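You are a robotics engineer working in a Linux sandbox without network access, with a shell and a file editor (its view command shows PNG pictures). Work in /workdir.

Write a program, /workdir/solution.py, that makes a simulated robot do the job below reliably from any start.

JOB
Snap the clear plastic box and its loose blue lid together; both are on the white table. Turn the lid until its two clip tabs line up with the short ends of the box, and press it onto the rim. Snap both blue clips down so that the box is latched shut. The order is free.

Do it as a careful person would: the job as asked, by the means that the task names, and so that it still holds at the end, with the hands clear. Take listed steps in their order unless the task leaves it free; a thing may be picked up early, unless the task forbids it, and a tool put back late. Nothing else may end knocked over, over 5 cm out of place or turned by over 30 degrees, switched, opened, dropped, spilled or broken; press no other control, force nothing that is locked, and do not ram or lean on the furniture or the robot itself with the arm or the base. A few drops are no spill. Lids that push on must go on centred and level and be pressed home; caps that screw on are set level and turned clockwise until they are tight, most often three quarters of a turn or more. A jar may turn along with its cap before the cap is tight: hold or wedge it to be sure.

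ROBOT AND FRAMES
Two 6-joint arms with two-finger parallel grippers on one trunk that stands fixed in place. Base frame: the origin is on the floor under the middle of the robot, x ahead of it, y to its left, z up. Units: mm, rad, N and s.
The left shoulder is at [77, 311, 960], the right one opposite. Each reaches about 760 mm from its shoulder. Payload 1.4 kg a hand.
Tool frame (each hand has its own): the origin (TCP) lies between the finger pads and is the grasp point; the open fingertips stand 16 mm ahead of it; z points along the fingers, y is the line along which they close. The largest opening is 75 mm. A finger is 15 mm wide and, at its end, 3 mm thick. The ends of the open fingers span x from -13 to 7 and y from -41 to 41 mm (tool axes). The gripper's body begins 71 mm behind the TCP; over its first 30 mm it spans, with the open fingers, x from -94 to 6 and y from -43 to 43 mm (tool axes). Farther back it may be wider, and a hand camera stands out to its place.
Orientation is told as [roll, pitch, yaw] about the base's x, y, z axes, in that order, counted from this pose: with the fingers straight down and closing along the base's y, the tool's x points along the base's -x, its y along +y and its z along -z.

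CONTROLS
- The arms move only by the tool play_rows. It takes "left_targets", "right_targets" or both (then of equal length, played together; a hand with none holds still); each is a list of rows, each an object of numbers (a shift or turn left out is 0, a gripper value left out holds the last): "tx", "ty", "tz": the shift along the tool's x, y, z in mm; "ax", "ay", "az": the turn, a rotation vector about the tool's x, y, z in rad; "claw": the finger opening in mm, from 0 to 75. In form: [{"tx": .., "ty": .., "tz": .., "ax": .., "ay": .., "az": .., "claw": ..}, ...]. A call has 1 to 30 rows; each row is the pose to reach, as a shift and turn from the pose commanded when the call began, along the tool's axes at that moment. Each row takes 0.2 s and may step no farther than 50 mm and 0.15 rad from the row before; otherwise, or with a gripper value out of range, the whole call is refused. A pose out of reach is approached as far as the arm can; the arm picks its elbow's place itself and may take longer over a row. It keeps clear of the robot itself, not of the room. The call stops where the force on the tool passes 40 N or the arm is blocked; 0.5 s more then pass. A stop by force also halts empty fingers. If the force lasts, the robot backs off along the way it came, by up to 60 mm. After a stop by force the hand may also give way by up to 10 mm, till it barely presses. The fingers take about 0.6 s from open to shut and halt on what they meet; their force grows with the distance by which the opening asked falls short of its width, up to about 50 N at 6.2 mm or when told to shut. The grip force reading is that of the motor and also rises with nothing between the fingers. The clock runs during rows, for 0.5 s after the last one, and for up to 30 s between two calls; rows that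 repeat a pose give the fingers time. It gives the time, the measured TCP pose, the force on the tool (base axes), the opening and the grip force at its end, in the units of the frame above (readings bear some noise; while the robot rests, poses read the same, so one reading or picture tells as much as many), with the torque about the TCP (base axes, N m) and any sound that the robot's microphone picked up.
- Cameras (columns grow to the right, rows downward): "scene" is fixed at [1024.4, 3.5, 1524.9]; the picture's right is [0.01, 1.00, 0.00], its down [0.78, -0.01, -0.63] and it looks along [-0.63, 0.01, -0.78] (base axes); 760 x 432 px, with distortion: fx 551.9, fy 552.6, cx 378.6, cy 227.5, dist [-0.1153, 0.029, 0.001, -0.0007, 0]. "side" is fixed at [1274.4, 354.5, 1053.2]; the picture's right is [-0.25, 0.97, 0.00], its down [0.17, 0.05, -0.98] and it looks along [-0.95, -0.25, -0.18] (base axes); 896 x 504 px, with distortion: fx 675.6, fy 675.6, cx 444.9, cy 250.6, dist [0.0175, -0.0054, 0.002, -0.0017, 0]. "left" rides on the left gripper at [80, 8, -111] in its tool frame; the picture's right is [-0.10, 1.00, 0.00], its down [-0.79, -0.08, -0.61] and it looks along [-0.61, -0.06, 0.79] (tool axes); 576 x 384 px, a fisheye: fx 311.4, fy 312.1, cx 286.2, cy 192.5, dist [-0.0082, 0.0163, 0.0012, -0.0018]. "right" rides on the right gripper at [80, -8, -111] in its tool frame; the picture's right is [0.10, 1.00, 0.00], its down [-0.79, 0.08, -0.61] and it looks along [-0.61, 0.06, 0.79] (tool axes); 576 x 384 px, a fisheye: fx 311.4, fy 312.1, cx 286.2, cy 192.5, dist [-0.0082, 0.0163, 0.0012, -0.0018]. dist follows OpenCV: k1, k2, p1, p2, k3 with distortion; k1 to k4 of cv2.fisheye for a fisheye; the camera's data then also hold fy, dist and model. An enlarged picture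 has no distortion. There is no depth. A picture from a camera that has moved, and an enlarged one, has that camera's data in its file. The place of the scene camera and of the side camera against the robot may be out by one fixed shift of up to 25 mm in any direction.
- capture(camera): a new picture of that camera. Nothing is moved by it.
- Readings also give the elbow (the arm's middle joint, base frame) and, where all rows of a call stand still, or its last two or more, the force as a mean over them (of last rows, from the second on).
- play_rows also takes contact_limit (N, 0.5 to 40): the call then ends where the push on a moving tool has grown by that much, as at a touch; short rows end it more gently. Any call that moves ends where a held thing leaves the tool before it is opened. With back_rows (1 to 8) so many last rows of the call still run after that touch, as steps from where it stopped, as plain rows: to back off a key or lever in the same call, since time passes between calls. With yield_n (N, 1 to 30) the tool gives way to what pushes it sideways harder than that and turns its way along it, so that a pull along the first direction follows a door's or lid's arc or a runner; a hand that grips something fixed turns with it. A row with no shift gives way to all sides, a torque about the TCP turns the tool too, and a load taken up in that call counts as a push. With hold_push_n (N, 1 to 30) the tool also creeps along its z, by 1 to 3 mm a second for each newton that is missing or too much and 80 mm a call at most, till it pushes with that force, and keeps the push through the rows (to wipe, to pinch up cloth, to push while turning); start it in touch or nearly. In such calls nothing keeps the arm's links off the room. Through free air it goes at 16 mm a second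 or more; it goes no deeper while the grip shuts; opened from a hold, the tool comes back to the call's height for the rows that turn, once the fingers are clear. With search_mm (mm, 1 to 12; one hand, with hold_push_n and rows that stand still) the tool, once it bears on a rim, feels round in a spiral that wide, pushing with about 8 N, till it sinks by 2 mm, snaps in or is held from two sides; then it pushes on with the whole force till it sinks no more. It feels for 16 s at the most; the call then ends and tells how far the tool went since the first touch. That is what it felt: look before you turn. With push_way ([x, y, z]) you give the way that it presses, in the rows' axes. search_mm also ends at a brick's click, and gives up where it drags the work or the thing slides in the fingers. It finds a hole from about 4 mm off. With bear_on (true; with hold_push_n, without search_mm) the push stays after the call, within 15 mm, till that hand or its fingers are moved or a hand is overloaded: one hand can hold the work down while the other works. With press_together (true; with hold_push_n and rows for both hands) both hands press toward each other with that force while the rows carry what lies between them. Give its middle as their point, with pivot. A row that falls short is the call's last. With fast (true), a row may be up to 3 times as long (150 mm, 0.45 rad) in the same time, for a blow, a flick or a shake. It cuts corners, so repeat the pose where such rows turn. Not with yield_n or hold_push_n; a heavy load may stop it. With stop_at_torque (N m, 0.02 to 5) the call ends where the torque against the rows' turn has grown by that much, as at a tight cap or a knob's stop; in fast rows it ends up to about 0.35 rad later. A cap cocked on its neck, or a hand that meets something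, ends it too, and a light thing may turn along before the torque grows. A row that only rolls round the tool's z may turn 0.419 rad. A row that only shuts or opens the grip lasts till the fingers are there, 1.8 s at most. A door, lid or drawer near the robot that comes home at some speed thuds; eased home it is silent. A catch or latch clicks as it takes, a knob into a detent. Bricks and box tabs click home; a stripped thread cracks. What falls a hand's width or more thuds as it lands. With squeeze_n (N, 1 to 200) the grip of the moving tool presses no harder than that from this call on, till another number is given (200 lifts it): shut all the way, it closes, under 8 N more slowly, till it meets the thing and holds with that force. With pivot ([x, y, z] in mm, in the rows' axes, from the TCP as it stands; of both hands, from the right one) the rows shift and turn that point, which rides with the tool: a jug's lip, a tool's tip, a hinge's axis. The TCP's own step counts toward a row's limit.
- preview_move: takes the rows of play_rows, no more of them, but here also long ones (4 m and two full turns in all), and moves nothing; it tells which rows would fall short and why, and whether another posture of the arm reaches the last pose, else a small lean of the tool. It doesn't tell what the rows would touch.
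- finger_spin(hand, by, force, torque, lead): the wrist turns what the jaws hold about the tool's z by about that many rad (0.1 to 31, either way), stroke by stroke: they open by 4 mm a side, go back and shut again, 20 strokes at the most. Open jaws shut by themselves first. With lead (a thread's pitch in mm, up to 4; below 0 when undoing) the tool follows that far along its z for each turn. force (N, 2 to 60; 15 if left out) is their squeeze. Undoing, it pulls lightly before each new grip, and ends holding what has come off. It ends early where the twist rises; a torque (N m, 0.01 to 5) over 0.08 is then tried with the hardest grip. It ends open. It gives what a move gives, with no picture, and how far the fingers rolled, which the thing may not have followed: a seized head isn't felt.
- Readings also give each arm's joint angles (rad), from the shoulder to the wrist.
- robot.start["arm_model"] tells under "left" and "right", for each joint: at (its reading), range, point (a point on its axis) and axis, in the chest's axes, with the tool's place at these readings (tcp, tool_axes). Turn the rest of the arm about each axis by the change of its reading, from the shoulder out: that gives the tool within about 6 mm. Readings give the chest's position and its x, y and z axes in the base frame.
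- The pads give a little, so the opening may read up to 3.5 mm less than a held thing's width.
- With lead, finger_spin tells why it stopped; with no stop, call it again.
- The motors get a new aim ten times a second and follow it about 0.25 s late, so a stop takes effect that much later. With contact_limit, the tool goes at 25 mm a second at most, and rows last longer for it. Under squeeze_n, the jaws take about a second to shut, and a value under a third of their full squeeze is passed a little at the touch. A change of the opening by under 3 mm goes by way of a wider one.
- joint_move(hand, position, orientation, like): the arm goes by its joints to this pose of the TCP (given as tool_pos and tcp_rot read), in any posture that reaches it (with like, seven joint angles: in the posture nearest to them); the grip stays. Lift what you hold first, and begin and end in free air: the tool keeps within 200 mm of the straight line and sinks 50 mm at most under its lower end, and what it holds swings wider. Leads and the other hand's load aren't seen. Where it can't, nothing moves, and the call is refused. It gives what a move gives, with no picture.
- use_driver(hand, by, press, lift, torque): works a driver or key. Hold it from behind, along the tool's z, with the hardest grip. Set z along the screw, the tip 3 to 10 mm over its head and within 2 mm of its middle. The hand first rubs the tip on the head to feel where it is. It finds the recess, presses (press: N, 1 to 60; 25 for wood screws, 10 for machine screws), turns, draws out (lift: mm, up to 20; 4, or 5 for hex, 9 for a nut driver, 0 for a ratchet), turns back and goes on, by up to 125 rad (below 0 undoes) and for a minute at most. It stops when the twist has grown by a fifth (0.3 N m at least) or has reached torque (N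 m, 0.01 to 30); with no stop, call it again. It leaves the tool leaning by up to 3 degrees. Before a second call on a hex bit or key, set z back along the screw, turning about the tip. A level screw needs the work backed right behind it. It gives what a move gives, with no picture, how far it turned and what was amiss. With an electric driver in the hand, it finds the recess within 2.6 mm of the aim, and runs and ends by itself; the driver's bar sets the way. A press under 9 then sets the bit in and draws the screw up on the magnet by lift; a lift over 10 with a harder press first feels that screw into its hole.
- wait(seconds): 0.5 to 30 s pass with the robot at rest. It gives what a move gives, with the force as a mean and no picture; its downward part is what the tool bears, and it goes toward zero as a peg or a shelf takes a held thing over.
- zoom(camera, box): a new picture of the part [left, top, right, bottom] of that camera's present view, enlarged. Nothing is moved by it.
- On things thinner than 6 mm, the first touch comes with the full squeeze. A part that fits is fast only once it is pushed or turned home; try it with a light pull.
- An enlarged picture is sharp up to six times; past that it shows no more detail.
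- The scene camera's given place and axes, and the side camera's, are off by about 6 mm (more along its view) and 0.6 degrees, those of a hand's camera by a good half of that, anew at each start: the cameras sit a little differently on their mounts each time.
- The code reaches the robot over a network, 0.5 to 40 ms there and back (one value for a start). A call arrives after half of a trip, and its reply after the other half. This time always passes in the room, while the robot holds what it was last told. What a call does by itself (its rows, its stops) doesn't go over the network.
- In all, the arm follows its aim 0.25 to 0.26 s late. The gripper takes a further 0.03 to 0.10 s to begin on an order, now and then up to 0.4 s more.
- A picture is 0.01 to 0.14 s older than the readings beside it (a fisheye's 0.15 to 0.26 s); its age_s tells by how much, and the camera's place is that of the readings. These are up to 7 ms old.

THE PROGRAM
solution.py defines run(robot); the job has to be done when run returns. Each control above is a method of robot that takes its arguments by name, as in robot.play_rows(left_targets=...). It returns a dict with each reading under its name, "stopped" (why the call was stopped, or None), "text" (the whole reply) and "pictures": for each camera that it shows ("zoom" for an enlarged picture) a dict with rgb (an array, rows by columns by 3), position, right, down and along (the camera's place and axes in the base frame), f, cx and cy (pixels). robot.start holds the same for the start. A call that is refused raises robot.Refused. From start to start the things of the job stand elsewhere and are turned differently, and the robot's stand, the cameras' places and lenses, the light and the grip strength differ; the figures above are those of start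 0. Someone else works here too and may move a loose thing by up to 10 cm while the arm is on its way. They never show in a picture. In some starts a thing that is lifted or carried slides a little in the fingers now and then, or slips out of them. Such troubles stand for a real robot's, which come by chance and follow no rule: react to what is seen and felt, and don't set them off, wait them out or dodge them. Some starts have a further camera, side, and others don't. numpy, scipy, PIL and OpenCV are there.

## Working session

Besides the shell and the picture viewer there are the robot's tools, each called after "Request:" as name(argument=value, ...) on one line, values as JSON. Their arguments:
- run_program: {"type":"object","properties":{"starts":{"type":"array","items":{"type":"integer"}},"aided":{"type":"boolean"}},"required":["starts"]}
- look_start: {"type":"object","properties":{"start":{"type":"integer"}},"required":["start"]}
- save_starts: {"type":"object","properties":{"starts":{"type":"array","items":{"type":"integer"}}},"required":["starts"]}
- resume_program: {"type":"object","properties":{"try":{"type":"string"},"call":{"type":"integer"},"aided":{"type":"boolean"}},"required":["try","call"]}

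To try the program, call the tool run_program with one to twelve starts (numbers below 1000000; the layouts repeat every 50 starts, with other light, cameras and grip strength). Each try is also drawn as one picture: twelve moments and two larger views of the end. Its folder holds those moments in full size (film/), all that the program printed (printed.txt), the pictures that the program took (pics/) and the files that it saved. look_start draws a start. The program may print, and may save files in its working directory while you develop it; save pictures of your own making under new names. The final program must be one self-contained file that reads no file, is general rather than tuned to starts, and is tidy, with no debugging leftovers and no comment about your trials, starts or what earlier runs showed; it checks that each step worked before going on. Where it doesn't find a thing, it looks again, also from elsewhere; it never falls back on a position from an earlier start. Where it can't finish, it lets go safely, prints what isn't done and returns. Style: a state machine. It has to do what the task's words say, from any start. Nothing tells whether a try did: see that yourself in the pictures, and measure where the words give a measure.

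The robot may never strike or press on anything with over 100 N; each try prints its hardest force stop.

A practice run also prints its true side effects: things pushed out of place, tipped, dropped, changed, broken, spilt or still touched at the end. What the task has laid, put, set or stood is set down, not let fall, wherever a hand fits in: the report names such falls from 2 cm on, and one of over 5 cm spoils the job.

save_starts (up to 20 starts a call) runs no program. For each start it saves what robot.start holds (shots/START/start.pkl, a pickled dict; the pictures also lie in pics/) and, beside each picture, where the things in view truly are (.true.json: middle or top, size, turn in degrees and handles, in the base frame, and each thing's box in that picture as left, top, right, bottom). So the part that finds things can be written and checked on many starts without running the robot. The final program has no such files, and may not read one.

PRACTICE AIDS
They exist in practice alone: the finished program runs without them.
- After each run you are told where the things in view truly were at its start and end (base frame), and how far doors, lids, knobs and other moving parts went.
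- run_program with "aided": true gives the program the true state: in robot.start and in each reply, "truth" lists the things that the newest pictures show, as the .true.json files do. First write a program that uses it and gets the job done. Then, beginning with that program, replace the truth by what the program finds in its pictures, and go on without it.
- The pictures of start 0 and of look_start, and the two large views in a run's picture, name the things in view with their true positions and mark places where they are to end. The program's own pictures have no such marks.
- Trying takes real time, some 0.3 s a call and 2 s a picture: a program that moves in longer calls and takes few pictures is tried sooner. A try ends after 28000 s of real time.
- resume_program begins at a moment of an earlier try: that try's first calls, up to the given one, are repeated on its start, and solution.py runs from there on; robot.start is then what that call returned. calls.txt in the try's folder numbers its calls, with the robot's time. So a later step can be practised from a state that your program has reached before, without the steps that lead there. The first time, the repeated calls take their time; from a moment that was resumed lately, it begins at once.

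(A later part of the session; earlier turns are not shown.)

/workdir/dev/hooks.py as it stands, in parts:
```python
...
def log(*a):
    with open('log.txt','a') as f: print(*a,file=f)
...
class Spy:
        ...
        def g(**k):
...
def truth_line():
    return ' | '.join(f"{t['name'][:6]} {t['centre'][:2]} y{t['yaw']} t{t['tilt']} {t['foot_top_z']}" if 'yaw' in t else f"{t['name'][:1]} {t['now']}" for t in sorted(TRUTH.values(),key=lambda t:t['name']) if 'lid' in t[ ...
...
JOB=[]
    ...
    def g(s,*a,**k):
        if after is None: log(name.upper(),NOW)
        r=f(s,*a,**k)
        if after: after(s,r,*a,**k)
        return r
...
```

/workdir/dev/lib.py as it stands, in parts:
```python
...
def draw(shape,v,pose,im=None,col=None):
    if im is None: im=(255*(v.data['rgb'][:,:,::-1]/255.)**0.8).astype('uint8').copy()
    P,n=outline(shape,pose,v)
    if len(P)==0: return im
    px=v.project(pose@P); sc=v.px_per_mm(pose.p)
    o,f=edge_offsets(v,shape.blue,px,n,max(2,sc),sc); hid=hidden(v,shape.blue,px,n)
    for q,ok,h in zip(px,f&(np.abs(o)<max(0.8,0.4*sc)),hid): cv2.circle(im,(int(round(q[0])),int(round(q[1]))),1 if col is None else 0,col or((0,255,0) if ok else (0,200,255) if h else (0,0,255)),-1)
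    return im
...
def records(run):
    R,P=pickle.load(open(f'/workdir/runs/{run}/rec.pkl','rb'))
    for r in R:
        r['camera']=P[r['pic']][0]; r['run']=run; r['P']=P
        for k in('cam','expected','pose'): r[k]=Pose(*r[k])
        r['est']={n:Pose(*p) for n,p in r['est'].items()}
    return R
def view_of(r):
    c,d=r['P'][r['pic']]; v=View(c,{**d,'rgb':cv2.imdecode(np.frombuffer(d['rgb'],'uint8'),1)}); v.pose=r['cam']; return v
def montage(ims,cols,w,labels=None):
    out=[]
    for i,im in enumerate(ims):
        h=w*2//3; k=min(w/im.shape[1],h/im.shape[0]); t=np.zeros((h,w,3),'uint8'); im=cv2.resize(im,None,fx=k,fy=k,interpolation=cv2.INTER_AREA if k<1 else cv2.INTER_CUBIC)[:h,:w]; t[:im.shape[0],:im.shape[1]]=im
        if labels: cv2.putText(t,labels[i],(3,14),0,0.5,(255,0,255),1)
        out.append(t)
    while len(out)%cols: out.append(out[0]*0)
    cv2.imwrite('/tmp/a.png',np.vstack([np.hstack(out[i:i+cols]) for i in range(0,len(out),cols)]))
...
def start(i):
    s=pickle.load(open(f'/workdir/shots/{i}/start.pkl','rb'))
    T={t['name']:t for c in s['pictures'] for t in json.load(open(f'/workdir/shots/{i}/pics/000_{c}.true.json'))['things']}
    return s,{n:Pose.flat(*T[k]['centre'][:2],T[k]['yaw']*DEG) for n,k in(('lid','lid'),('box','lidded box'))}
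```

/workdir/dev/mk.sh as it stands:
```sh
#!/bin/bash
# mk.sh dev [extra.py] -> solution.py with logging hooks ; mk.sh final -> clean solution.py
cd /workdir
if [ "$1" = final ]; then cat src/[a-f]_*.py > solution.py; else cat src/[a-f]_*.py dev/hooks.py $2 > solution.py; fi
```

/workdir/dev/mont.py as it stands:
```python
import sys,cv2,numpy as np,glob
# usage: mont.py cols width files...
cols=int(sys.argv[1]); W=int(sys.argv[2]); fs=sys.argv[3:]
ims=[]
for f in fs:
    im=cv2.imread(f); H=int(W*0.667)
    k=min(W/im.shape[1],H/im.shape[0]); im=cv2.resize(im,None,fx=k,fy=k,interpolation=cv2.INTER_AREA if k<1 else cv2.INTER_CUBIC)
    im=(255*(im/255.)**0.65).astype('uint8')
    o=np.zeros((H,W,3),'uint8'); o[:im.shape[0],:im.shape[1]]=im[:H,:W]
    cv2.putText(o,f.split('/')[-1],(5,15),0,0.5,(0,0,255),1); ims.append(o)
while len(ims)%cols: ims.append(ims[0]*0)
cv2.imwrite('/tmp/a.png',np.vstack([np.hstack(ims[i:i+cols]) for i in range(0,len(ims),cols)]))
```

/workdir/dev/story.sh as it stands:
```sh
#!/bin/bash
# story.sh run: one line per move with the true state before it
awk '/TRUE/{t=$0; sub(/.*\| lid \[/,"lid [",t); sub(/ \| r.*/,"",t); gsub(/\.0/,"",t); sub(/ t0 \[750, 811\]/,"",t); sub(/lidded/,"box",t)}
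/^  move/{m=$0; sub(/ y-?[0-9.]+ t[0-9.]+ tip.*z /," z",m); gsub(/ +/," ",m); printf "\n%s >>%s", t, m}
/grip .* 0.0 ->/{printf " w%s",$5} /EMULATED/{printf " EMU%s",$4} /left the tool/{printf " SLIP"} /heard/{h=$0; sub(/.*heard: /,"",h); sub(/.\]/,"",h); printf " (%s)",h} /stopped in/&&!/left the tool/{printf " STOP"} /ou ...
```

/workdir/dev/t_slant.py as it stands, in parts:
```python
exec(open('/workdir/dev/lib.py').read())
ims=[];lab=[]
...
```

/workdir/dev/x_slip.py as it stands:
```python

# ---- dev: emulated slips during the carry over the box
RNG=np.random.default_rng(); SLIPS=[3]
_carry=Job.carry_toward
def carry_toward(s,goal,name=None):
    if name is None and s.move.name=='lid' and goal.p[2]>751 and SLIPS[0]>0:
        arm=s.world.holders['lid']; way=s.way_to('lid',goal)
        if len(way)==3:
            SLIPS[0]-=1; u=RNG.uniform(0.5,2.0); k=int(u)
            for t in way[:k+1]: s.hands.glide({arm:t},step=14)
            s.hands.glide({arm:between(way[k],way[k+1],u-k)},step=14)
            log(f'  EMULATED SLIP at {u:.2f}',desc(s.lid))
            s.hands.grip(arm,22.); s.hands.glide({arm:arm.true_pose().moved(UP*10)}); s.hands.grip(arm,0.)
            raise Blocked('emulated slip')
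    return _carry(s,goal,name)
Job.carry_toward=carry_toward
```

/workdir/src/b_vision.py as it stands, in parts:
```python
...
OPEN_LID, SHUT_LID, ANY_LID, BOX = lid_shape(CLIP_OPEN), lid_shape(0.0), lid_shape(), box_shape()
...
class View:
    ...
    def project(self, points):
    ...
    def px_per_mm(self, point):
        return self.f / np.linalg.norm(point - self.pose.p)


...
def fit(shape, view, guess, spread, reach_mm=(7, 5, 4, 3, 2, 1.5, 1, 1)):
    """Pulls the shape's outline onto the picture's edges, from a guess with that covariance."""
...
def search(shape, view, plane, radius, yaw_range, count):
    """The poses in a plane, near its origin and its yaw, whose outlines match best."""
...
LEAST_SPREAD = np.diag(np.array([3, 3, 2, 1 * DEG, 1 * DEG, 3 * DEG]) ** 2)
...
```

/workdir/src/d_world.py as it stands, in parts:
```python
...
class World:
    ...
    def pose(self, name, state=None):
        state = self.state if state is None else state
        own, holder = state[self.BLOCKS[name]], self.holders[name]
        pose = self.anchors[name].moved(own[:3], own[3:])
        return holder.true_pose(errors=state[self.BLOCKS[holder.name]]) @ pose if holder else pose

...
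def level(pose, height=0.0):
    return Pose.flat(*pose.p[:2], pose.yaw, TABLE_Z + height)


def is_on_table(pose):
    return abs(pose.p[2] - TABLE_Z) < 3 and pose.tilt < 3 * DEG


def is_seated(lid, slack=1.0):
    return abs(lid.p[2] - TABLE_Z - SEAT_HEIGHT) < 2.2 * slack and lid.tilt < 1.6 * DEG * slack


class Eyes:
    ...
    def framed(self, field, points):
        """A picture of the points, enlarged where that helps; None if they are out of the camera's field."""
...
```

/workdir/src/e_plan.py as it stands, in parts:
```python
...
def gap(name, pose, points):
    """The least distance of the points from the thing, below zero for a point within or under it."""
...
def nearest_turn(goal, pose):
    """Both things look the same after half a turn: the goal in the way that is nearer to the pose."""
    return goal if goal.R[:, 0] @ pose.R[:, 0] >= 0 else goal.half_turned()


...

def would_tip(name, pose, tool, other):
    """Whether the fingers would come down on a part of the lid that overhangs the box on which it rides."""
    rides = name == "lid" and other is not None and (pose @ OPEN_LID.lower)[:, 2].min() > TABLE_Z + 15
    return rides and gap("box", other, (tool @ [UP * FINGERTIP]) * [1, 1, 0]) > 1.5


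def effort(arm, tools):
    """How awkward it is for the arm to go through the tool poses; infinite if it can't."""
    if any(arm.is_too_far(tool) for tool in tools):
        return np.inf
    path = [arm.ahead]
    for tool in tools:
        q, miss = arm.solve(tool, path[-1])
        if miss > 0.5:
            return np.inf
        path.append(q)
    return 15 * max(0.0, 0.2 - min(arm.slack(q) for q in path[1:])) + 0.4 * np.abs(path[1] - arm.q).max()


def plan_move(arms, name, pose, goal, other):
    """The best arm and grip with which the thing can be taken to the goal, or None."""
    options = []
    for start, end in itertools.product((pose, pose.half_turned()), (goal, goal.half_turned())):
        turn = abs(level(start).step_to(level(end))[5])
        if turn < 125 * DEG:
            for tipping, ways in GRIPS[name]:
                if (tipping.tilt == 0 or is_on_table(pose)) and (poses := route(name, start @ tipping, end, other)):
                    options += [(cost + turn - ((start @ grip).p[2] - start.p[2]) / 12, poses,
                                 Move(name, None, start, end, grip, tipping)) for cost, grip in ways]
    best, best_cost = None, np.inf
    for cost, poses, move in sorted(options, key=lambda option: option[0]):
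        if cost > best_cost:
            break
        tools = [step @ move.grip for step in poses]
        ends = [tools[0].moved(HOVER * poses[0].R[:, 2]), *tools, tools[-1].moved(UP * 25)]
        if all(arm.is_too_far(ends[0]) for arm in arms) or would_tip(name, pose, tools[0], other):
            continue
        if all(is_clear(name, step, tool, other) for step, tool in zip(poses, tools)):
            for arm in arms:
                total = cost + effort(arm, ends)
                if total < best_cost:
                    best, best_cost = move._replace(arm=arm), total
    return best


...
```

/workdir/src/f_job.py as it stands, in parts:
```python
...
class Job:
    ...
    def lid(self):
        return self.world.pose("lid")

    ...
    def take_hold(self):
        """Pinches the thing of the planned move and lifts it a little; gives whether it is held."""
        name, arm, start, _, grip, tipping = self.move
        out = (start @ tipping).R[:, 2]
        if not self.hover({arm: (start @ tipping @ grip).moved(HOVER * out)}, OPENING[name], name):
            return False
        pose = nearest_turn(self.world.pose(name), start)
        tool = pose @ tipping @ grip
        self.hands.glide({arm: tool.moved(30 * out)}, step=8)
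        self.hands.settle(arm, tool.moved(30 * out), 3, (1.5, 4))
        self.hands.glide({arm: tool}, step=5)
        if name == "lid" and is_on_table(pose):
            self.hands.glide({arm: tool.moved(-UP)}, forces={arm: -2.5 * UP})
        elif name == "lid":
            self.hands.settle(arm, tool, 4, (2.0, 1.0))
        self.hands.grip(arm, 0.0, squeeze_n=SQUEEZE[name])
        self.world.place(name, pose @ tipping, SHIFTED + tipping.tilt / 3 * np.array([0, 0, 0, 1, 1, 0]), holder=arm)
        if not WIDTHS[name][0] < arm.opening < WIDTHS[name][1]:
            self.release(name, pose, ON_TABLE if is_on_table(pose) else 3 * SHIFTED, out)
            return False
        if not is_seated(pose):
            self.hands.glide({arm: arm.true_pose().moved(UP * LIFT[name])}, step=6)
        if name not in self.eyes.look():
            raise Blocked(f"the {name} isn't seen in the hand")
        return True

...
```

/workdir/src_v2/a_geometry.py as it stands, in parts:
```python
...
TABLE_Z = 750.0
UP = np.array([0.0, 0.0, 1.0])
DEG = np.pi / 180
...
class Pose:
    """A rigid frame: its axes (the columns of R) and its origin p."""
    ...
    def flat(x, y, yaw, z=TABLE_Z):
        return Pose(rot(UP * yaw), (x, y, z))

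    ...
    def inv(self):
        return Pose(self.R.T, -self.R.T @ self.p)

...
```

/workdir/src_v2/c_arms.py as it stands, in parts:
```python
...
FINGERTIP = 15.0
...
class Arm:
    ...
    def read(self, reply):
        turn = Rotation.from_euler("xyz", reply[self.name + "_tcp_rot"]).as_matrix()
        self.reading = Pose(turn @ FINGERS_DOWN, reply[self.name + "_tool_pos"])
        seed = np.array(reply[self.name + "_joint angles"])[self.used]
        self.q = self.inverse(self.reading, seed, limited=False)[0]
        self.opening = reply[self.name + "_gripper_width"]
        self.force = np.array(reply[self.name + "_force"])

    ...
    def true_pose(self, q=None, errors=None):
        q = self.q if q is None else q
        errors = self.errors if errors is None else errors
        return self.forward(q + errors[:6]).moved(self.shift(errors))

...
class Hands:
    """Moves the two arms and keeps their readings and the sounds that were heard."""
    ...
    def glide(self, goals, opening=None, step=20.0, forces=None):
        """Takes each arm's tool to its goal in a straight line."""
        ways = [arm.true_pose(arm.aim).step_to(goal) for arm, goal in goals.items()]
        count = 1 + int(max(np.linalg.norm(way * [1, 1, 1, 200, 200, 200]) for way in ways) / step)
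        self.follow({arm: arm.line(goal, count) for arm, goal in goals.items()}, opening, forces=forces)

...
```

```bash
cd /workdir && cat > /tmp/t.py <<'EOF'
exec(open('/workdir/dev/lib.py').read())
for run in ['029_start15']+['030_start%d'%s for s in (12,0,3,18,19)]:
    R=records(run); L=open(f'/workdir/runs/{run}/log.txt').read().split('\n'); now=None
    for i,l in enumerate(L):
        if l.startswith('  look'): now=int(re.search(r', (\d+)\]',l).group(1)); look=l
        if l.startswith('  move'): mv=l
        m=re.match(r'  grip (\w+) 0.0 -> ([-\d.]+) tip \[(.*?)\] F \[(.*?)\]',l)
        if m and ' lid ' in mv and L[i-1].startswith('     TRUE'):
            r=[r for r in R if r['now'][1]==now][-1]; lid=r['est']['lid']
            if lid.p[2]<755: continue
            tip=lid.inv()@np.array(m.group(3).split(),float); tip[1]=abs(tip[1])
            print(run[3:],m.group(1),m.group(2),'tip in lid',tip.round(1),'F',m.group(4),f't{lid.tilt/DEG:.0f}',mv[mv.index(' z ')+3:mv.index(' tipping')],re.findall(r'l:(%s \S+)'%m.group(1)[:2],look))
EOF
python3 /tmp/t.py
```

```text
_start15 right 10.5 tip in lid [-4.1 39.9 17. ] F -3.6 -1.6  3.8 t12 [-1.5  5.2 -8.4] ['ri 0.57/1.00']
_start15 right 10.7 tip in lid [-2.9 39.6 15.1] F -2.2 -2.2  3.7 t9 [-1.2  4.  -9.1] ['ri 0.58/0.98']
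_start15 right 10.6 tip in lid [-1.6 42.2 13.6] F -1.  -2.5  4.1 t9 [-1.2  3.9 -9.1] ['ri 0.58/0.98']
_start12 right 10.8 tip in lid [ 0.7 41.7 15.4] F -4.9  0.   2.8 t15 [-2.3  6.3 -7.4] ['ri 0.54/0.95']
_start12 right 0.0 tip in lid [-0.2 42.9 12.5] F -1.5 -0.6  1.3 t9 [ 0.8  6.4 -7.6] ['ri 0.58/0.91']
_start12 left 10.5 tip in lid [ 0.7 43.8 12. ] F -4.5  4.2  0.4 t4 [ -0.    0.8 -10. ] ['le 0.61/1.00']
_start0 right 0.3 tip in lid [ 0.6 43.1 12.1] F 0.1 0.6 2.  t9 [ 1.1  6.4 -7.6] ['ri 0.53/0.97']
_start0 right 10.8 tip in lid [ 2.6 40.7 14.2] F -3.8 -2.8  4.2 t5 [ 0.1  2.5 -9.7] ['ri 0.57/0.99']
_start0 right 10.9 tip in lid [ 1.2 41.4 15.6] F 3.9 3.6 0.9 t5 [ 0.   2.5 -9.7] ['ri 0.59/1.00']
_start0 right 10.1 tip in lid [ 0.6 43.2 11.2] F -0.9 -1.1  4.1 t9 [ 1.1  6.3 -7.7] ['ri 0.55/0.94']
_start3 right 10.9 tip in lid [-18.6  47.6  13.5] F -0.3 -0.8  1.7 t40 [-1.3  7.6 -6.4] ['ri 0.64/0.97']
_start3 left 10.7 tip in lid [ 2.3 48.6 14.4] F  3.1 -3.3  0.7 t40 [ 3.1  7.  -6.4] ['le 0.54/0.93']
_start3 left 10.6 tip in lid [-0.2 43.8 12.5] F 0.4 0.3 1.5 t0 [ -0.   -0.1 -10. ] ['le 0.57/1.00']
_start18 right 10.8 tip in lid [-0.2 45.3 15.1] F  0.9 -0.6  0.6 t40 [ 0.5  7.7 -6.4] ['ri 0.58/0.97']
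_start18 right 0.0 tip in lid [ 1.  43.6 12.6] F 0.5 0.5 3.3 t12 [ 1.8  4.7 -8.6] ['ri 0.64/0.95']
_start18 right 0.1 tip in lid [ 0.5 43.9 11. ] F -1.  -0.7  3.5 t13 [ 2.3  4.3 -8.8] ['ri 0.64/0.97']
_start18 right 10.8 tip in lid [ 2.4 46.1 15.1] F -3.7 -2.9  4.1 t12 [ 2.8  3.9 -8.8] ['ri 0.64/0.96']
_start18 right 10.8 tip in lid [ 0.8 46.1 12.9] F  0.4 -0.3  2.3 t40 [-1.3  6.7 -7.3] ['ri 0.54/0.99']
_start19 right 10.6 tip in lid [ 3.5 38.1 17.4] F  0.4  0.8 11.1 t10 [-1.1  4.1 -9. ] ['ri 0.55/1.00']
_start19 right 0.2 tip in lid [ 2.9 49.6 16.2] F -2.7 -1.   4.  t12 [ 1.5  6.  -7.9] ['ri 0.55/0.94']
_start19 right 0.0 tip in lid [ 1.4 44.1 13.3] F -2.  -1.1  3.3 t12 [ 1.4  5.9 -7.9] ['ri 0.56/0.93']
_start19 right 0.0 tip in lid [ 5.6 49.4 14.4] F  0.  -1.3  5.2 t14 [ 1.9  5.4 -8.2] ['ri 0.59/0.98']
_start19 left 10.8 tip in lid [20.  43.3 12.5] F -1.2  0.1  1.6 t8 [ 1.2 -0.5 -9.9] ['le 0.76/0.97']
_start19 right 0.1 tip in lid [ 4.6 49.1 16.4] F -3.3 -2.8  4.3 t11 [ 1.8  5.2 -8.3] ['ri 0.59/0.96']
_start19 left 10.7 tip in lid [20.8 44.5 13.4] F -0.9  0.6  2.1 t7 [ 1.1 -0.6 -9.9] ['le 0.73/0.95']
```

```bash
cd /workdir && grep -n "SURVEY\|PICK_LID\|SHIFT\|grip right 0.0\|EMUL" runs/030_start19/log.txt | sed -n '12,26p' | cut -c1-110; cat > dev/x_resume.py <<'EOF'

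# ---- dev: make a resumed start look like a fresh one
_Spy_init=Spy.__init__
def _init(s,r):
    _Spy_init(s,r); st=dict(r.start); st.update(r.wait(seconds=0.5)); st['arm_model']=r.start['arm_model']
    st['pictures']={c:r.capture(camera=c)['pictures'][c] for c in ('scene','side','right','left')}; s.start=st
Spy.__init__=_init
EOF
cat > /tmp/x.py <<'EOF'
_grip=Hands.grip; N=[0]
def shots(job,tag):
    for f in job.eyes.cameras:
        if f.camera in('side','scene','left'):
            tip=job.hands.right.true_pose()@(UP*15)
            v=job.eyes.framed(f,tip+np.array([[-25,-25,-15],[25,25,15],[-25,25,0],[25,-25,0]]))
            if v: cv2.imwrite(f'g{N[0]}_{f.camera}_{tag}.png',v.data['rgb'][:,:,::-1])
def grip(s,arm,o,**k):
    if o!=0: return _grip(s,arm,o,**k)
    job=JOB[0]; shots(job,'a'); log('   before: tip in lid',job.lid.inv()@(arm.true_pose()@(UP*15)),arm.force,truth_line())
    _grip(s,arm,18.); shots(job,'b');  log('   mid: tip in lid',job.lid.inv()@(arm.true_pose()@(UP*15)),arm.force,truth_line())
    _grip(s,arm,o,**k); shots(job,'c'); log('   after: tip in lid',job.lid.inv()@(arm.true_pose()@(UP*15)),arm.force,truth_line()); N[0]+=1
    if N[0]==2 or arm.opening>5: raise SystemExit
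Hands.grip=grip
EOF
dev/mk.sh dev "dev/x_resume.py /tmp/x.py"
```

```text
53:PICK_LID [185.6, 118]
58:  grip right 0.0 -> 10.6 tip [425.3   6.4 830.7] F [ 0.4  0.8 11.1]
62:  EMULATED SLIP at 1.79 [443.6  26.  831.6] y-90.3 t14.9
64:  grip right 0.0 -> 0.0 tip [397.4  25.3 849. ] F [ 1.1  0.7 -1.1]
66:SURVEY [325.0, 152]
70:SHIFT [326.1, 161]
75:  grip right 0.0 -> 0.2 tip [483.6  29.7 833.9] F [-2.7 -1.   4. ]
77:SURVEY [430.2, 182]
81:SHIFT [431.2, 187]
86:  grip right 0.0 -> 0.0 tip [487.6  32.8 830.7] F [-2.  -1.1  3.3]
88:SURVEY [505.2, 206]
92:SHIFT [506.2, 211]
97:  grip right 0.0 -> 0.0 tip [491.1  40.2 833. ] F [ 0.  -1.3  5.2]
99:SURVEY [588.3, 233]
103:PICK_LID [589.3, 238]
```

Request:
resume_program(try="runs/030_start19", call=152, aided=true)

```text
start 19: the program ran to its end; ended at 548 s after 117 calls; force stops 0; side effects: none; picture: runs/031_start19/film.png
truly, at the start (base frame, mm): lidded box middle [622.0, 132.0, 780.0], turned 71.0 degrees; right lid clip middle [520.0, -194.0, 775.0], turned to 98.6 degrees (shut 0.0, open 100.0); left lid clip middle [520.0, -7.0, 775.0], turned to 98.6 degrees (shut 0.0, open 100.0); lid middle [520.0, -100.0, 758.0], turned -90.0 degrees
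truly, at the end (base frame, mm): lidded box middle [447.0, 28.0, 780.0], turned 90.0 degrees; right lid clip middle [433.0, -69.0, 830.0], turned to 95.6 degrees (shut 0.0, open 100.0); left lid clip middle [430.0, 118.0, 837.0], turned to 95.5 degrees (shut 0.0, open 100.0); lid middle [435.0, 25.0, 818.0], turned -89.0 degrees
truly, parts that move: right lid clip turns from 0 (shut) to 100 (open) degrees: 98.6 at the start, 95.6 to 98.6 on the way, 95.6 at the end; left lid clip turns from 0 (shut) to 100 (open) degrees: 98.6 at the start, 95.5 to 98.6 on the way, 95.5 at the end
Not done: the lid isn't on the box, and the clips aren't shut.
surv9 sear9 give1
```

```bash
cd /workdir && head -9 runs/031_start19/log.txt | cut -c1-700; cat > /tmp/t.py <<'EOF'
exec(open('/workdir/dev/lib.py').read())
R=records('031_start19'); R=[r for r in R if r['now']==R[-1]['now'] or r['now']==R[0]['now']]
ims=[];lab=[]
for r in R:
    if r['now']!=R[-1]['now'] or r['radius']==0 or r['shape']!='box': continue
    v=view_of(r); P=Pose.flat(447,28,90*DEG); g=fit(BOX,v,P,LEAST_SPREAD); im=draw(BOX,v,g.pose); c=v.project(P.p[None]+UP*40)[0].astype(int); k=int(150*v.px_per_mm(P.p))
    ims.append(im[max(c[1]-k*2//3,0):c[1]+k*2//3,max(c[0]-k,0):c[0]+k]); lab.append(f"{r['camera']} {g.support:.2f}/{g.purity:.2f}")
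montage(ims,2,500,lab)
EOF
python3 /tmp/t.py
```

```text
  look [326.5, 5] ['lid'] 23.1s l*:sc 0.43/0.51 l*:si 0.51/0.51 l*:ri 1.03/0.98 [2] l:sc 0.43/0.51 l+:sc 0.48/0.57 l:si 0.32/0.31 l+:si 0.31/0.30 l:le 1.01/0.93 [7] b*:sc 0.41/0.47 b*:si 0.36/0.36 b*:ri 0.43/0.48 b*:le 0.40/0.39
     est lid [409.9  21.8 750. ] y-89.7 t0.0
     TRUE l 95.5 | lid [435.0, 25.0] y-89.0 t11 [797.0, 839.0] | lidded [447.0, 28.0] y90.0 t0 [750.0, 811.0] | r 95.6
SURVEY [351.4, 7]
  look [352.5, 16] ['lid'] 13.5s l:sc 0.35/0.41 l+:sc 0.41/0.37 l:si 0.29/0.28 l+:si 0.23/0.22 l:ri 0.97/0.92 [8] l:le 0.99/0.93 [19] b*:sc 0.48/0.55 b*:si 0.38/0.40 b*:ri 0.55/0.59 b*:le 0.34/0.47
     est lid [407.9  24.1 750. ] y-89.5 t0.1
     TRUE l 95.5 | lid [435.0, 25.0] y-89.0 t11 [797.0, 839.0] | lidded [447.0, 28.0] y90.0 t0 [750.0, 811.0] | r 95.6
SEARCH [352.5, 16]
SURVEY [377.1, 18]
```

View /tmp/a.png

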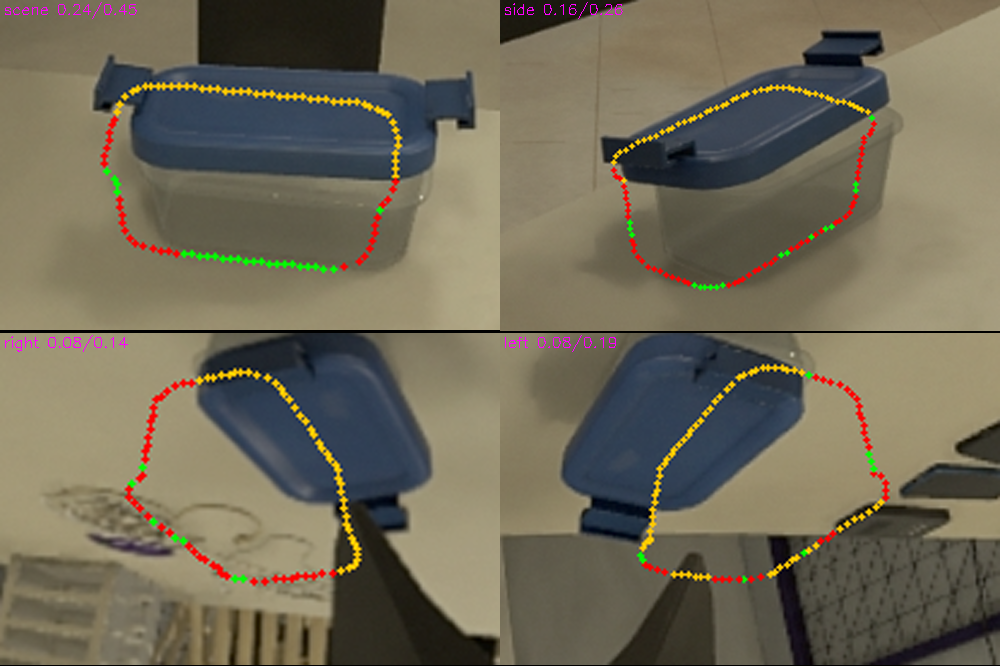

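```bash
cd /workdir && sed 's/u=RNG.uniform(0.5,2.0)/u=RNG.uniform(1.75,1.95)/; s/SLIPS=\[3\]/SLIPS=[1]/' dev/x_slip.py > dev/x_slip_near.py && sed -i 's/    if o!=0: return _grip(s,arm,o,\*\*k)/    if o!=0 or "squeeze_n" not in k or JOB[0].lid.p[2]<770: return _grip(s,arm,o,**k)/' /tmp/x.py && dev/mk.sh dev "dev/x_slip_near.py /tmp/x.py"
```

```text
(no output)
```

Request:
run_program(starts=[0,19], aided=true)

```text
start 0: the program ran to its end; ended at 213 s after 145 calls; force stops 0; side effects: charger box/cap is still touched; picture: runs/032_start0/film.png
truly, at the start (base frame, mm): lidded box middle [637.0, 162.0, 780.0], turned 178.0 degrees; right lid clip middle [570.0, -144.0, 775.0], turned to 98.6 degrees (shut 0.0, open 100.0); left lid clip middle [570.0, 43.0, 775.0], turned to 98.6 degrees (shut 0.0, open 100.0); lid middle [570.0, -50.0, 758.0], turned -90.0 degrees
truly, at the end (base frame, mm): lidded box middle [467.0, 30.0, 780.0], turned 92.0 degrees; right lid clip middle [470.0, -72.0, 825.0], turned to 96.9 degrees (shut 0.0, open 100.0); left lid clip middle [454.0, 114.0, 843.0], turned to 97.1 degrees (shut 0.0, open 100.0); lid middle [463.0, 23.0, 818.0], turned -85.0 degrees
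truly, parts that move: right lid clip turns from 0 (shut) to 100 (open) degrees: 98.6 at the start, 96.9 to 98.6 on the way, 96.9 at the end; left lid clip turns from 0 (shut) to 100 (open) degrees: 98.6 at the start, 97.1 to 98.6 on the way, 97.1 at the end
pick_lid was cut short: emulated slip
surv4 shif2 pick2 reco1

start 19: the program ran to its end; ended at 220 s after 133 calls; force stops 0; side effects: charger box/cap is still touched; picture: runs/032_start19/film.png
truly, at the start (base frame, mm): lidded box middle [622.0, 132.0, 780.0], turned 71.0 degrees; right lid clip middle [520.0, -194.0, 775.0], turned to 98.6 degrees (shut 0.0, open 100.0); left lid clip middle [520.0, -7.0, 775.0], turned to 98.6 degrees (shut 0.0, open 100.0); lid middle [520.0, -100.0, 758.0], turned -90.0 degrees
truly, at the end (base frame, mm): lidded box middle [454.0, 25.0, 780.0], turned 90.0 degrees; right lid clip middle [453.0, -88.0, 823.0], turned to 97.1 degrees (shut 0.0, open 100.0); left lid clip middle [454.0, 98.0, 839.0], turned to 97.6 degrees (shut 0.0, open 100.0); lid middle [453.0, 6.0, 814.0], turned -90.0 degrees; black phone middle [844.0, -31.0, 754.0], turned 82.0 degrees
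truly, parts that move: right lid clip turns from 0 (shut) to 100 (open) degrees: 98.6 at the start, 97.1 to 98.6 on the way, 97.1 at the end; left lid clip turns from 0 (shut) to 100 (open) degrees: 98.6 at the start, 97.6 to 98.6 on the way, 97.6 at the end
pick_lid was cut short: emulated slip
surv4 shif2 pick2 reco1
```

```bash
cd /workdir && for s in 0 19; do grep -A60 EMUL runs/032_start$s/log.txt | grep "move\|before\|mid:\|after\|grip.* 0.0" | sed 's/ l 9[0-9.]* | / /; s/ | r.*//' | cut -c1-190; done; ls runs/032_start0/*.png runs/032_start19/*.png | tr '\n' ' '; python3 dev/mont.py 3 400 runs/032_start0/g0_{side,left}_{a,b,c}.png runs/032_start19/g0_{scene,left}_{a,b,c}.png
```

```text
  grip right 0.0 -> 0.0 tip [396.6   3.  845.6] F [-1.6 -0.9 -3.2]
  move lid right -> [ 485. -135.  750.] y0.0 t0.0 tip [ -0.  -43.3  12.5] z [ 1.7  6.  -7.8] tipping 0
   before: tip in lid [ -0.5 -44.4  12.9] [-0.7 -0.8  4. ] lid [445.0, 21.0] y-92.0 t0 [811.0, 827.0] | lidded [456.0, 28.0] y89.0 t0 [750.0, 811.0]
   mid: tip in lid [  0.2 -44.4  11.7] [-0.9  0.5  2.7] lid [446.0, 21.0] y-91.0 t0 [811.0, 827.0] | lidded [456.0, 28.0] y89.0 t0 [750.0, 811.0]
  grip right 0.0 -> 0.1 tip [484.3  19.4 831.4] F [-1.8  0.1  1.5]
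   after: tip in lid [  2.6 -46.4  13.9] [-1.8  0.1  1.5] lid [457.0, 21.0] y-85.0 t8 [797.0, 838.0] | lidded [461.0, 29.0] y90.0 t0 [750.0, 811.0]
  move lid right -> [457.2  26.6 800.5] y-89.6 t0.0 tip [ 20.  -43.3  12.5] z [ 0.8  2.7 -9.6] tipping 0
   before: tip in lid [-21.4  41.9  13.9] [-5.1 -3.3  4. ] lid [460.0, 21.0] y-86.0 t7 [797.0, 837.0] | lidded [463.0, 29.0] y90.0 t0 [750.0, 811.0]
   mid: tip in lid [-20.5  40.   13.9] [-3.3 -1.3  1.9] lid [462.0, 22.0] y-85.0 t7 [797.0, 837.0] | lidded [465.0, 29.0] y91.0 t0 [750.0, 811.0]
  grip right 0.0 -> 10.4 tip [416.8  -3.8 817.2] F [-0.8 -0.2  3.5]
   after: tip in lid [-20.4  38.8  14.1] [-0.8 -0.2  3.5] lid [463.0, 23.0] y-85.0 t8 [797.0, 839.0] | lidded [467.0, 30.0] y92.0 t0 [750.0, 811.0]
  grip right 0.0 -> 0.0 tip [411.8  12.8 849.3] F [ 0.9  0.2 -2.3]
  move lid left -> [454.6  29.6 800.5] y-90.3 t0.0 tip [ -0.  -43.3  12.5] z [ -0.   -0.9 -10. ] tipping 0
   before: tip in lid [-0.6 43.7 13.4] [-0.3  0.6  0.9] lid [452.0, 6.0] y-90.0 t5 [799.0, 830.0] | lidded [452.0, 24.0] y90.0 t0 [750.0, 811.0]
   mid: tip in lid [-0.5 40.6 12.2] [ 2.1 -1.7  2.1] lid [451.0, 6.0] y-90.0 t5 [798.0, 830.0] | lidded [452.0, 24.0] y90.0 t0 [750.0, 811.0]
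  grip left 0.0 -> 10.8 tip [413.2   9.7 817.8] F [-1.3  0.8  1.9]
   after: tip in lid [-0.3 41.2 12.3] [-1.3  0.8  1.9] lid [453.0, 6.0] y-90.0 t5 [798.0, 830.0] | lidded [454.0, 25.0] y90.0 t0 [750.0, 811.0]
runs/032_start0/film.png runs/032_start0/g0_left_a.png runs/032_start0/g0_left_b.png runs/032_start0/g0_left_c.png runs/032_start0/g0_scene_a.png runs/032_start0/g0_scene_b.png runs/032_start0/g0_scene_c.png runs/032_start0/g0_side_a.png runs/032_start0/g0_side_b.png runs/032_start0/g0_side_c.png runs/032_start0/g1_left_a.png runs/032_start0/g1_left_b.png runs/032_start0/g1_left_c.png runs/032_start0/g1_scene_a.png runs/032_start0/g1_scene_b.png runs/032_start0/g1_scene_c.png runs/032_start0/g1_side_a.png runs/032_start0/g1_side_b.png runs/032_start0/g1_side_c.png runs/032_start19/film.png runs/032_start19/g0_scene_a.png runs/032_start19/g0_scene_b.png runs/032_start19/g0_scene_c.png runs/032_start19/g0_side_a.png runs/032_start19/g0_side_b.png runs/032_start19/g0_side_c.png [ WARN:0@0.154] global loadsave.cpp:275 findDecoder imread_('runs/032_start19/g0_left_a.png'): can't open/read file: check file path/integrity
Traceback (most recent call last):
  File "/workdir/dev/mont.py", line 7, in <module>
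    k=min(W/im.shape[1],H/im.shape[0]); im=cv2.resize(im,None,fx=k,fy=k,interpolation=cv2.INTER_AREA if k<1 else cv2.INTER_CUBIC)
            ^^^^^^^^
AttributeError: 'NoneType' object has no attribute 'shape'
```

View /tmp/a.png

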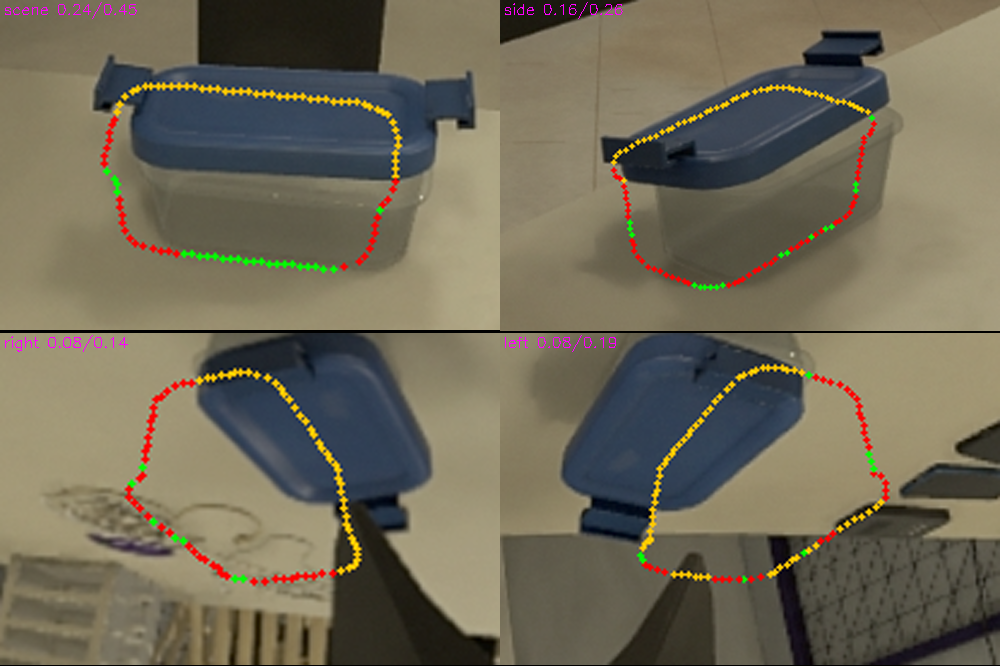

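```bash
cd /workdir && python3 - <<'EOF'
p='src/e_plan.py'; s=open(p).read()
old=s[s.index('def would_tip'):s.index('def effort')]
new='''def rides(name, pose):
    return name == "lid" and (pose @ OPEN_LID.lower)[:, 2].min() > TABLE_Z + 15


def under_fingers(name, pose):
    """The thing's pose once the fingers touch it: a lid that rides on the box's rim rocks level."""
    return level(pose, pose.p[2] - TABLE_Z) if rides(name, pose) and pose.tilt < 20 * DEG else pose


def would_tip(name, pose, tool, other):
    """Whether the fingers would come down on a part of the lid that overhangs the box on which it rides."""
    return other is not None and rides(name, pose) and gap("box", other, (tool @ [UP * FINGERTIP]) * [1, 1, 0]) > 1.5


'''
s=s.replace(old,new)
s=s.replace('''    options = []
    for start, end in itertools.product((pose''','''    pose, options = under_fingers(name, pose), []
    for start, end in itertools.product((pose''')
open(p,'w').write(s)
p='src/f_job.py'; s=open(p).read()
s=s.replace("pose = nearest_turn(self.world.pose(name), start)","pose = nearest_turn(under_fingers(name, self.world.pose(name)), start)")
s=s.replace('''        if name == "lid" and is_on_table(pose):
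            self.hands.glide''','''        if name == "lid" and pose.tilt < 3 * DEG:
            self.hands.glide''')
s=s.replace('''        if not is_seated(pose):
            self.hands.glide({arm: arm.true_pose()''','''        if not closed:
            self.hands.glide({arm: arm.true_pose()''')
s=s.replace('''        out = (start @ tipping).R[:, 2]
''','''        out, closed = (start @ tipping).R[:, 2], is_seated(self.lid)
''')
open(p,'w').write(s)
EOF
sed -i 's/u=RNG.uniform(1.75,1.95)/u=RNG.uniform(1.5,2.0)/; s/SLIPS=\[1\]/SLIPS=[3]/' dev/x_slip_near.py; dev/mk.sh dev dev/x_slip_near.py
```

```text
(no output)
```

Request:
run_program(starts=[0,19,20,21], aided=true)

```text
start 0: the program ran to its end; ended at 609 s after 332 calls; force stops 0; side effects: none; picture: runs/033_start0/film.png
truly, at the start (base frame, mm): lidded box middle [637.0, 162.0, 780.0], turned 178.0 degrees; right lid clip middle [570.0, -144.0, 775.0], turned to 98.6 degrees (shut 0.0, open 100.0); left lid clip middle [570.0, 43.0, 775.0], turned to 98.6 degrees (shut 0.0, open 100.0); lid middle [570.0, -50.0, 758.0], turned -90.0 degrees
truly, at the end (base frame, mm): lidded box middle [470.0, 29.0, 780.0], turned 89.0 degrees; right lid clip middle [469.0, -56.0, 804.0], turned to -0.0 degrees (shut 0.0, open 100.0); left lid clip middle [472.0, 114.0, 804.0], turned to -0.0 degrees (shut 0.0, open 100.0); lid middle [470.0, 29.0, 809.0], turned -91.0 degrees
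truly, parts that move: right lid clip turns from 0 (shut) to 100 (open) degrees: 98.6 at the start, -0 to 98.6 on the way, -0 at the end; left lid clip turns from 0 (shut) to 100 (open) degrees: 98.6 at the start, -0 to 98.6 on the way, -0 at the end
pick_lid was cut short: emulated slip
pick_lid was cut short: emulated slip
pick_lid was cut short: stopped in row 1 (right hand): the held thing left the tool; the commanded pose is now the measured one
Done: the lid is on the box and both clips are shut.
surv10 shif3 pick4 reco3 set_1 pres1 snap1

start 19: the program ran to its end; ended at 858 s after 474 calls; force stops 0; side effects: none; picture: runs/033_start19/film.png
truly, at the start (base frame, mm): lidded box middle [622.0, 132.0, 780.0], turned 71.0 degrees; right lid clip middle [520.0, -194.0, 775.0], turned to 98.6 degrees (shut 0.0, open 100.0); left lid clip middle [520.0, -7.0, 775.0], turned to 98.6 degrees (shut 0.0, open 100.0); lid middle [520.0, -100.0, 758.0], turned -90.0 degrees
truly, at the end (base frame, mm): lidded box middle [458.0, 27.0, 780.0], turned 89.0 degrees; right lid clip middle [457.0, -58.0, 804.0], turned to -0.0 degrees (shut 0.0, open 100.0); left lid clip middle [460.0, 112.0, 804.0], turned to -0.0 degrees (shut 0.0, open 100.0); lid middle [459.0, 27.0, 809.0], turned -91.0 degrees
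truly, parts that move: right lid clip turns from 0 (shut) to 100 (open) degrees: 98.6 at the start, -0 to 98.6 on the way, -0 at the end; left lid clip turns from 0 (shut) to 100 (open) degrees: 98.6 at the start, -0 to 98.6 on the way, -0 at the end
pick_lid was cut short: stopped in row 19 (right hand): the held thing left the tool; the commanded pose is now the measured one
pick_lid was cut short: emulated slip
pick_lid was cut short: emulated slip
shift was cut short: stopped in row 9 (right hand): the held thing left the tool; the commanded pose is now the measured one
Done: the lid is on the box and both clips are shut.
surv14 shif7 pick4 reco4 set_1 pres1 snap1

start 20: the program ran to its end; ended at 468 s after 252 calls; force stops 0; side effects: none; picture: runs/033_start20/film.png
truly, at the start (base frame, mm): lidded box middle [500.0, 146.0, 780.0], turned -27.0 degrees; right lid clip middle [520.0, -194.0, 775.0], turned to 98.6 degrees (shut 0.0, open 100.0); left lid clip middle [520.0, -7.0, 775.0], turned to 98.6 degrees (shut 0.0, open 100.0); lid middle [520.0, -100.0, 758.0], turned -90.0 degrees
truly, at the end (base frame, mm): lidded box middle [438.0, 31.0, 780.0], turned -90.0 degrees; right lid clip middle [461.0, -58.0, 844.0], turned to 96.4 degrees (shut 0.0, open 100.0); left lid clip middle [424.0, 126.0, 849.0], turned to 95.3 degrees (shut 0.0, open 100.0); lid middle [428.0, 32.0, 840.0], turned -79.0 degrees
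truly, parts that move: right lid clip turns from 0 (shut) to 100 (open) degrees: 98.6 at the start, 96.1 to 98.6 on the way, 96.4 at the end; left lid clip turns from 0 (shut) to 100 (open) degrees: 98.6 at the start, 95.3 to 98.6 on the way, 95.3 at the end
pick_lid was cut short: emulated slip
pick_lid was cut short: emulated slip
Not done: the lid isn't on the box, and the clips aren't shut.
surv14 shif3 pick2 reco2 sear9 give1

start 21: the program ran to its end; ended at 723 s after 411 calls; force stops 0; side effects: none; picture: runs/033_start21/film.png
truly, at the start (base frame, mm): lidded box middle [623.0, 208.0, 780.0], turned -80.0 degrees; right lid clip middle [520.0, -144.0, 775.0], turned to 98.6 degrees (shut 0.0, open 100.0); left lid clip middle [520.0, 44.0, 775.0], turned to 98.6 degrees (shut 0.0, open 100.0); lid middle [520.0, -50.0, 758.0], turned -90.0 degrees
truly, at the end (base frame, mm): lidded box middle [466.0, 35.0, 780.0], turned -90.0 degrees; right lid clip middle [466.0, 120.0, 804.0], turned to -0.0 degrees (shut 0.0, open 100.0); left lid clip middle [466.0, -50.0, 804.0], turned to -0.0 degrees (shut 0.0, open 100.0); lid middle [466.0, 35.0, 809.0], turned 90.0 degrees
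truly, parts that move: right lid clip turns from 0 (shut) to 100 (open) degrees: 98.6 at the start, -0 to 98.8 on the way, -0 at the end; left lid clip turns from 0 (shut) to 100 (open) degrees: 98.6 at the start, -0 to 98.6 on the way, -0 at the end
pick_lid was cut short: emulated slip
pick_lid was cut short: emulated slip
pick_lid was cut short: emulated slip
Done: the lid is on the box and both clips are shut.
surv12 shif5 pick4 reco3 set_1 pres1 snap1
```

```bash
cd /workdir && for s in 0 19 20 21; do echo -n "=== $s"; dev/story.sh 033_start$s | tail -n +3 | cut -c1-170; done; grep -A1 -m1 -B5 "SEARCH" runs/033_start20/log.txt | cut -c1-420
```

```text
=== 0lid [570, -50] y-90 t0 [750, 767] | box [455, 28] y88 >> move lid right -> [452.7 26.9 800.5] z[-0. 5.6 -8.3]  w10.6 EMU1.57 w0.2
lid [474, 5] y-94 t11 [792, 840] | box [455, 28] y88 >> move lid right -> [452.4 26.6 800.5] z[ 0.2 3.1 -9.5]  w10.7 EMU1.74 w0.0
lid [446, 24] y-91 t11 [796, 839] | box [457, 28] y88 >> move lid right -> [ 485. -135. 750.] z[ 0.1 5.6 -8.3]  w10.6
lid [489, -128] y-179 t0 [750, 767] | box [460, 28] y89 >> move lid right -> [ 575. -105. 750.] z[ 5.6 0.1 -8.3]  w10.7
lid [580, -102] y-135 t0 [750, 767] | box [460, 28] y89 >> move lid right -> [455.8 26. 800.5] z[ 3.1 3.1 -9. ]  w10.7 SLIP
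lid [573, -96] y-138 t0 [750, 767] | box [460, 28] y89 >> move lid right -> [455.8 26. 800.5] z[ 2.3 2.1 -9.5]  w10.3 set_ (snap) pres snap (click, click)
=== 19lid [565, -110] y-90 t0 [750, 767] | box [622, 132] y71 >> move box left -> [455. 25. 750.] z[ 3.4 -1.2 -9.3] tipping 14 w7.9
lid [565, -110] y-90 t0 [750, 767] | box [445, 26] y90 >> move lid right -> [449.5 30.9 800.5] z[-0. 5.6 -8.3]  w10.8 SLIP
lid [507, -65] y-112 t40 [750, 825] | box [444, 26] y90 >> move box left -> [449.4 149.9 750. ] z[ 1.2 -0. -9.9]  w7.0
lid [487, 48] y-128 t40 [750, 825] | box [440, 146] y89 >> move lid right -> [444.9 150.1 800.5] z[-0.8 7.6 -6.4]  w10.8 EMU1.51 w0.0
lid [440, 121] y-100 t0 [811, 827] | box [440, 146] y90 >> move lid left -> [444.7 149.9 800.5] z[ 0. 0. -10.]  w10.8 EMU1.53 w0.3
lid [427, 144] y-92 t12 [796, 840] | box [440, 147] y90 >> move lid left -> [ 485. -135. 750.] z[-0.2 -5.6 -8.3]  w10.8
lid [479, -136] y0 t0 [750, 767] | box [440, 147] y90 >> move lid right -> [ 575. -105. 750.] z[ 0. 0. -10.]  w10.7 SLIP
lid [489, -126] y-10 t0 [750, 767] | box [440, 147] y90 >> move lid right -> [ 575. -105. 750.] z[ 0. -0. -10.]  w11.0
lid [566, -110] y-90 t0 [750, 767] | box [440, 147] y90 >> move box left -> [455. 25. 750.] z[ 1.2 -0. -9.9]  w7.4
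lid [566, -110] y-90 t0 [750, 767] | box [446, 24] y90 >> move lid right -> [451.1 27.5 800.5] z[ 0. 4.4 -9. ]  w10.9 set_ (snap) pres snap (click, click)
=== 20lid [571, -100] y-90 t0 [750, 767] | box [500, 146] y-27 >> move box left -> [455. 25. 750.] z[ 2.1 0.3 -9.8]  w6.6
lid [571, -100] y-90 t0 [750, 767] | box [445, 31] y-90 >> move lid right -> [449.8 28.2 800.5] z[-0. 3.1 -9.5]  w11.0 EMU1.54 w0.2
lid [468, -7] y-93 t12 [790, 840] | box [445, 31] y-90 >> move lid right -> [449.8 28. 800.5] z[ 0.1 1.7 -9.8]  w11.0 EMU1.97 w0.1
lid [420, 28] y-85 t13 [795, 836] | box [446, 31] y-90 >> move lid right -> [ 485. -135. 750.] z[-0.4 4.4 -9. ]  w0.0 sear sear sear sear sear sear sear sear give
=== 21lid [572, -102] y-89 t0 [750, 767] | box [623, 208] y-80 >> move box left -> [455. 25. 750.] z[ 1.5 -1.5 -9.8]  w6.7
lid [572, -102] y-89 t0 [750, 767] | box [451, 31] y-90 >> move lid right -> [453. 28.5 800.5] z[-0.1 4.4 -9. ]  w10.5 EMU1.66 w0.0
lid [462, 1] y-91 t10 [792, 841] | box [451, 31] y-90 >> move lid left -> [452.4 28.5 800.5] z[-0. -1.7 -9.8]  w10.6 EMU1.93 w0.0
lid [437, 30] y-90 t11 [797, 833] | box [451, 31] y-90 >> move lid right -> [ 485. -135. 750.] z[-0. 5.6 -8.3]  w10.8
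lid [480, -138] y-178 t0 [750, 767] | box [454, 32] y-90 >> move lid right -> [454.4 29.8 800.5] z[ 1.7 0. -9.9]  w10.7 EMU1.99 w0.0
lid [431, 28] y-87 t13 [794, 837] | box [454, 32] y-90 >> move lid right -> [ 485. -135. 750.] z[-0.3 5.6 -8.3]  w10.9
lid [479, -132] y180 t0 [750, 767] | box [454, 32] y-90 >> move lid right -> [ 575. -105. 750.] z[ -0. -0. -10.]  w10.8
lid [572, -103] y90 t0 [750, 767] | box [454, 32] y-90 >> move lid right -> [454.2 29.7 800.5] z[-0. 4.4 -9. ]  w10.4 set_ (snap) pres snap (click, click)
  grip right 26.0 -> 25.9 tip [466.8  26.4 816.6] F [-1.8 -1.9 -0.2]
SURVEY [303.8, 179]
  look [304.8, 188] ['box', 'lid'] 21.9s l:sc 0.34/0.33 l+:sc 0.35/0.33 l:si 0.28/0.25 l+:si 0.28/0.26 l:ri 0.15/0.14 l+:ri 0.31/0.29 l:le 0.19/0.19 l+:le 0.20/0.21 l*:sc 0.39/0.40 l*:si 0.36/0.34 l*:ri 0.30/0.31 l*:le 0.27/0.43 l:sc 1.08/0.99 [11] l:si 0.91/0.98 [6] l:ri 0.94/0.94 [2] l:le 0.95/0.88 [9] b:sc 0.56/1.00 [435!] [2] b:si 0.72/0.98 [2] b:ri 0.58/0.83 b+:ri 0.58/0.82 [5] b:le 0.70/1.00 [6]
     est lid [424.8  26.2 836.1] y101.1 t65.2 | box [443.   27.6 750.2] y-89.8 t0.1
     TRUE l 95.3 | lid [428.0, 32.0] y-79.0 t65 [790.0, 890.0] | lidded [438.0, 31.0] y-90.0 t0 [750.0, 811.0] | r 96.4
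SEARCH [304.8, 188]
SURVEY [342.3, 190]
```

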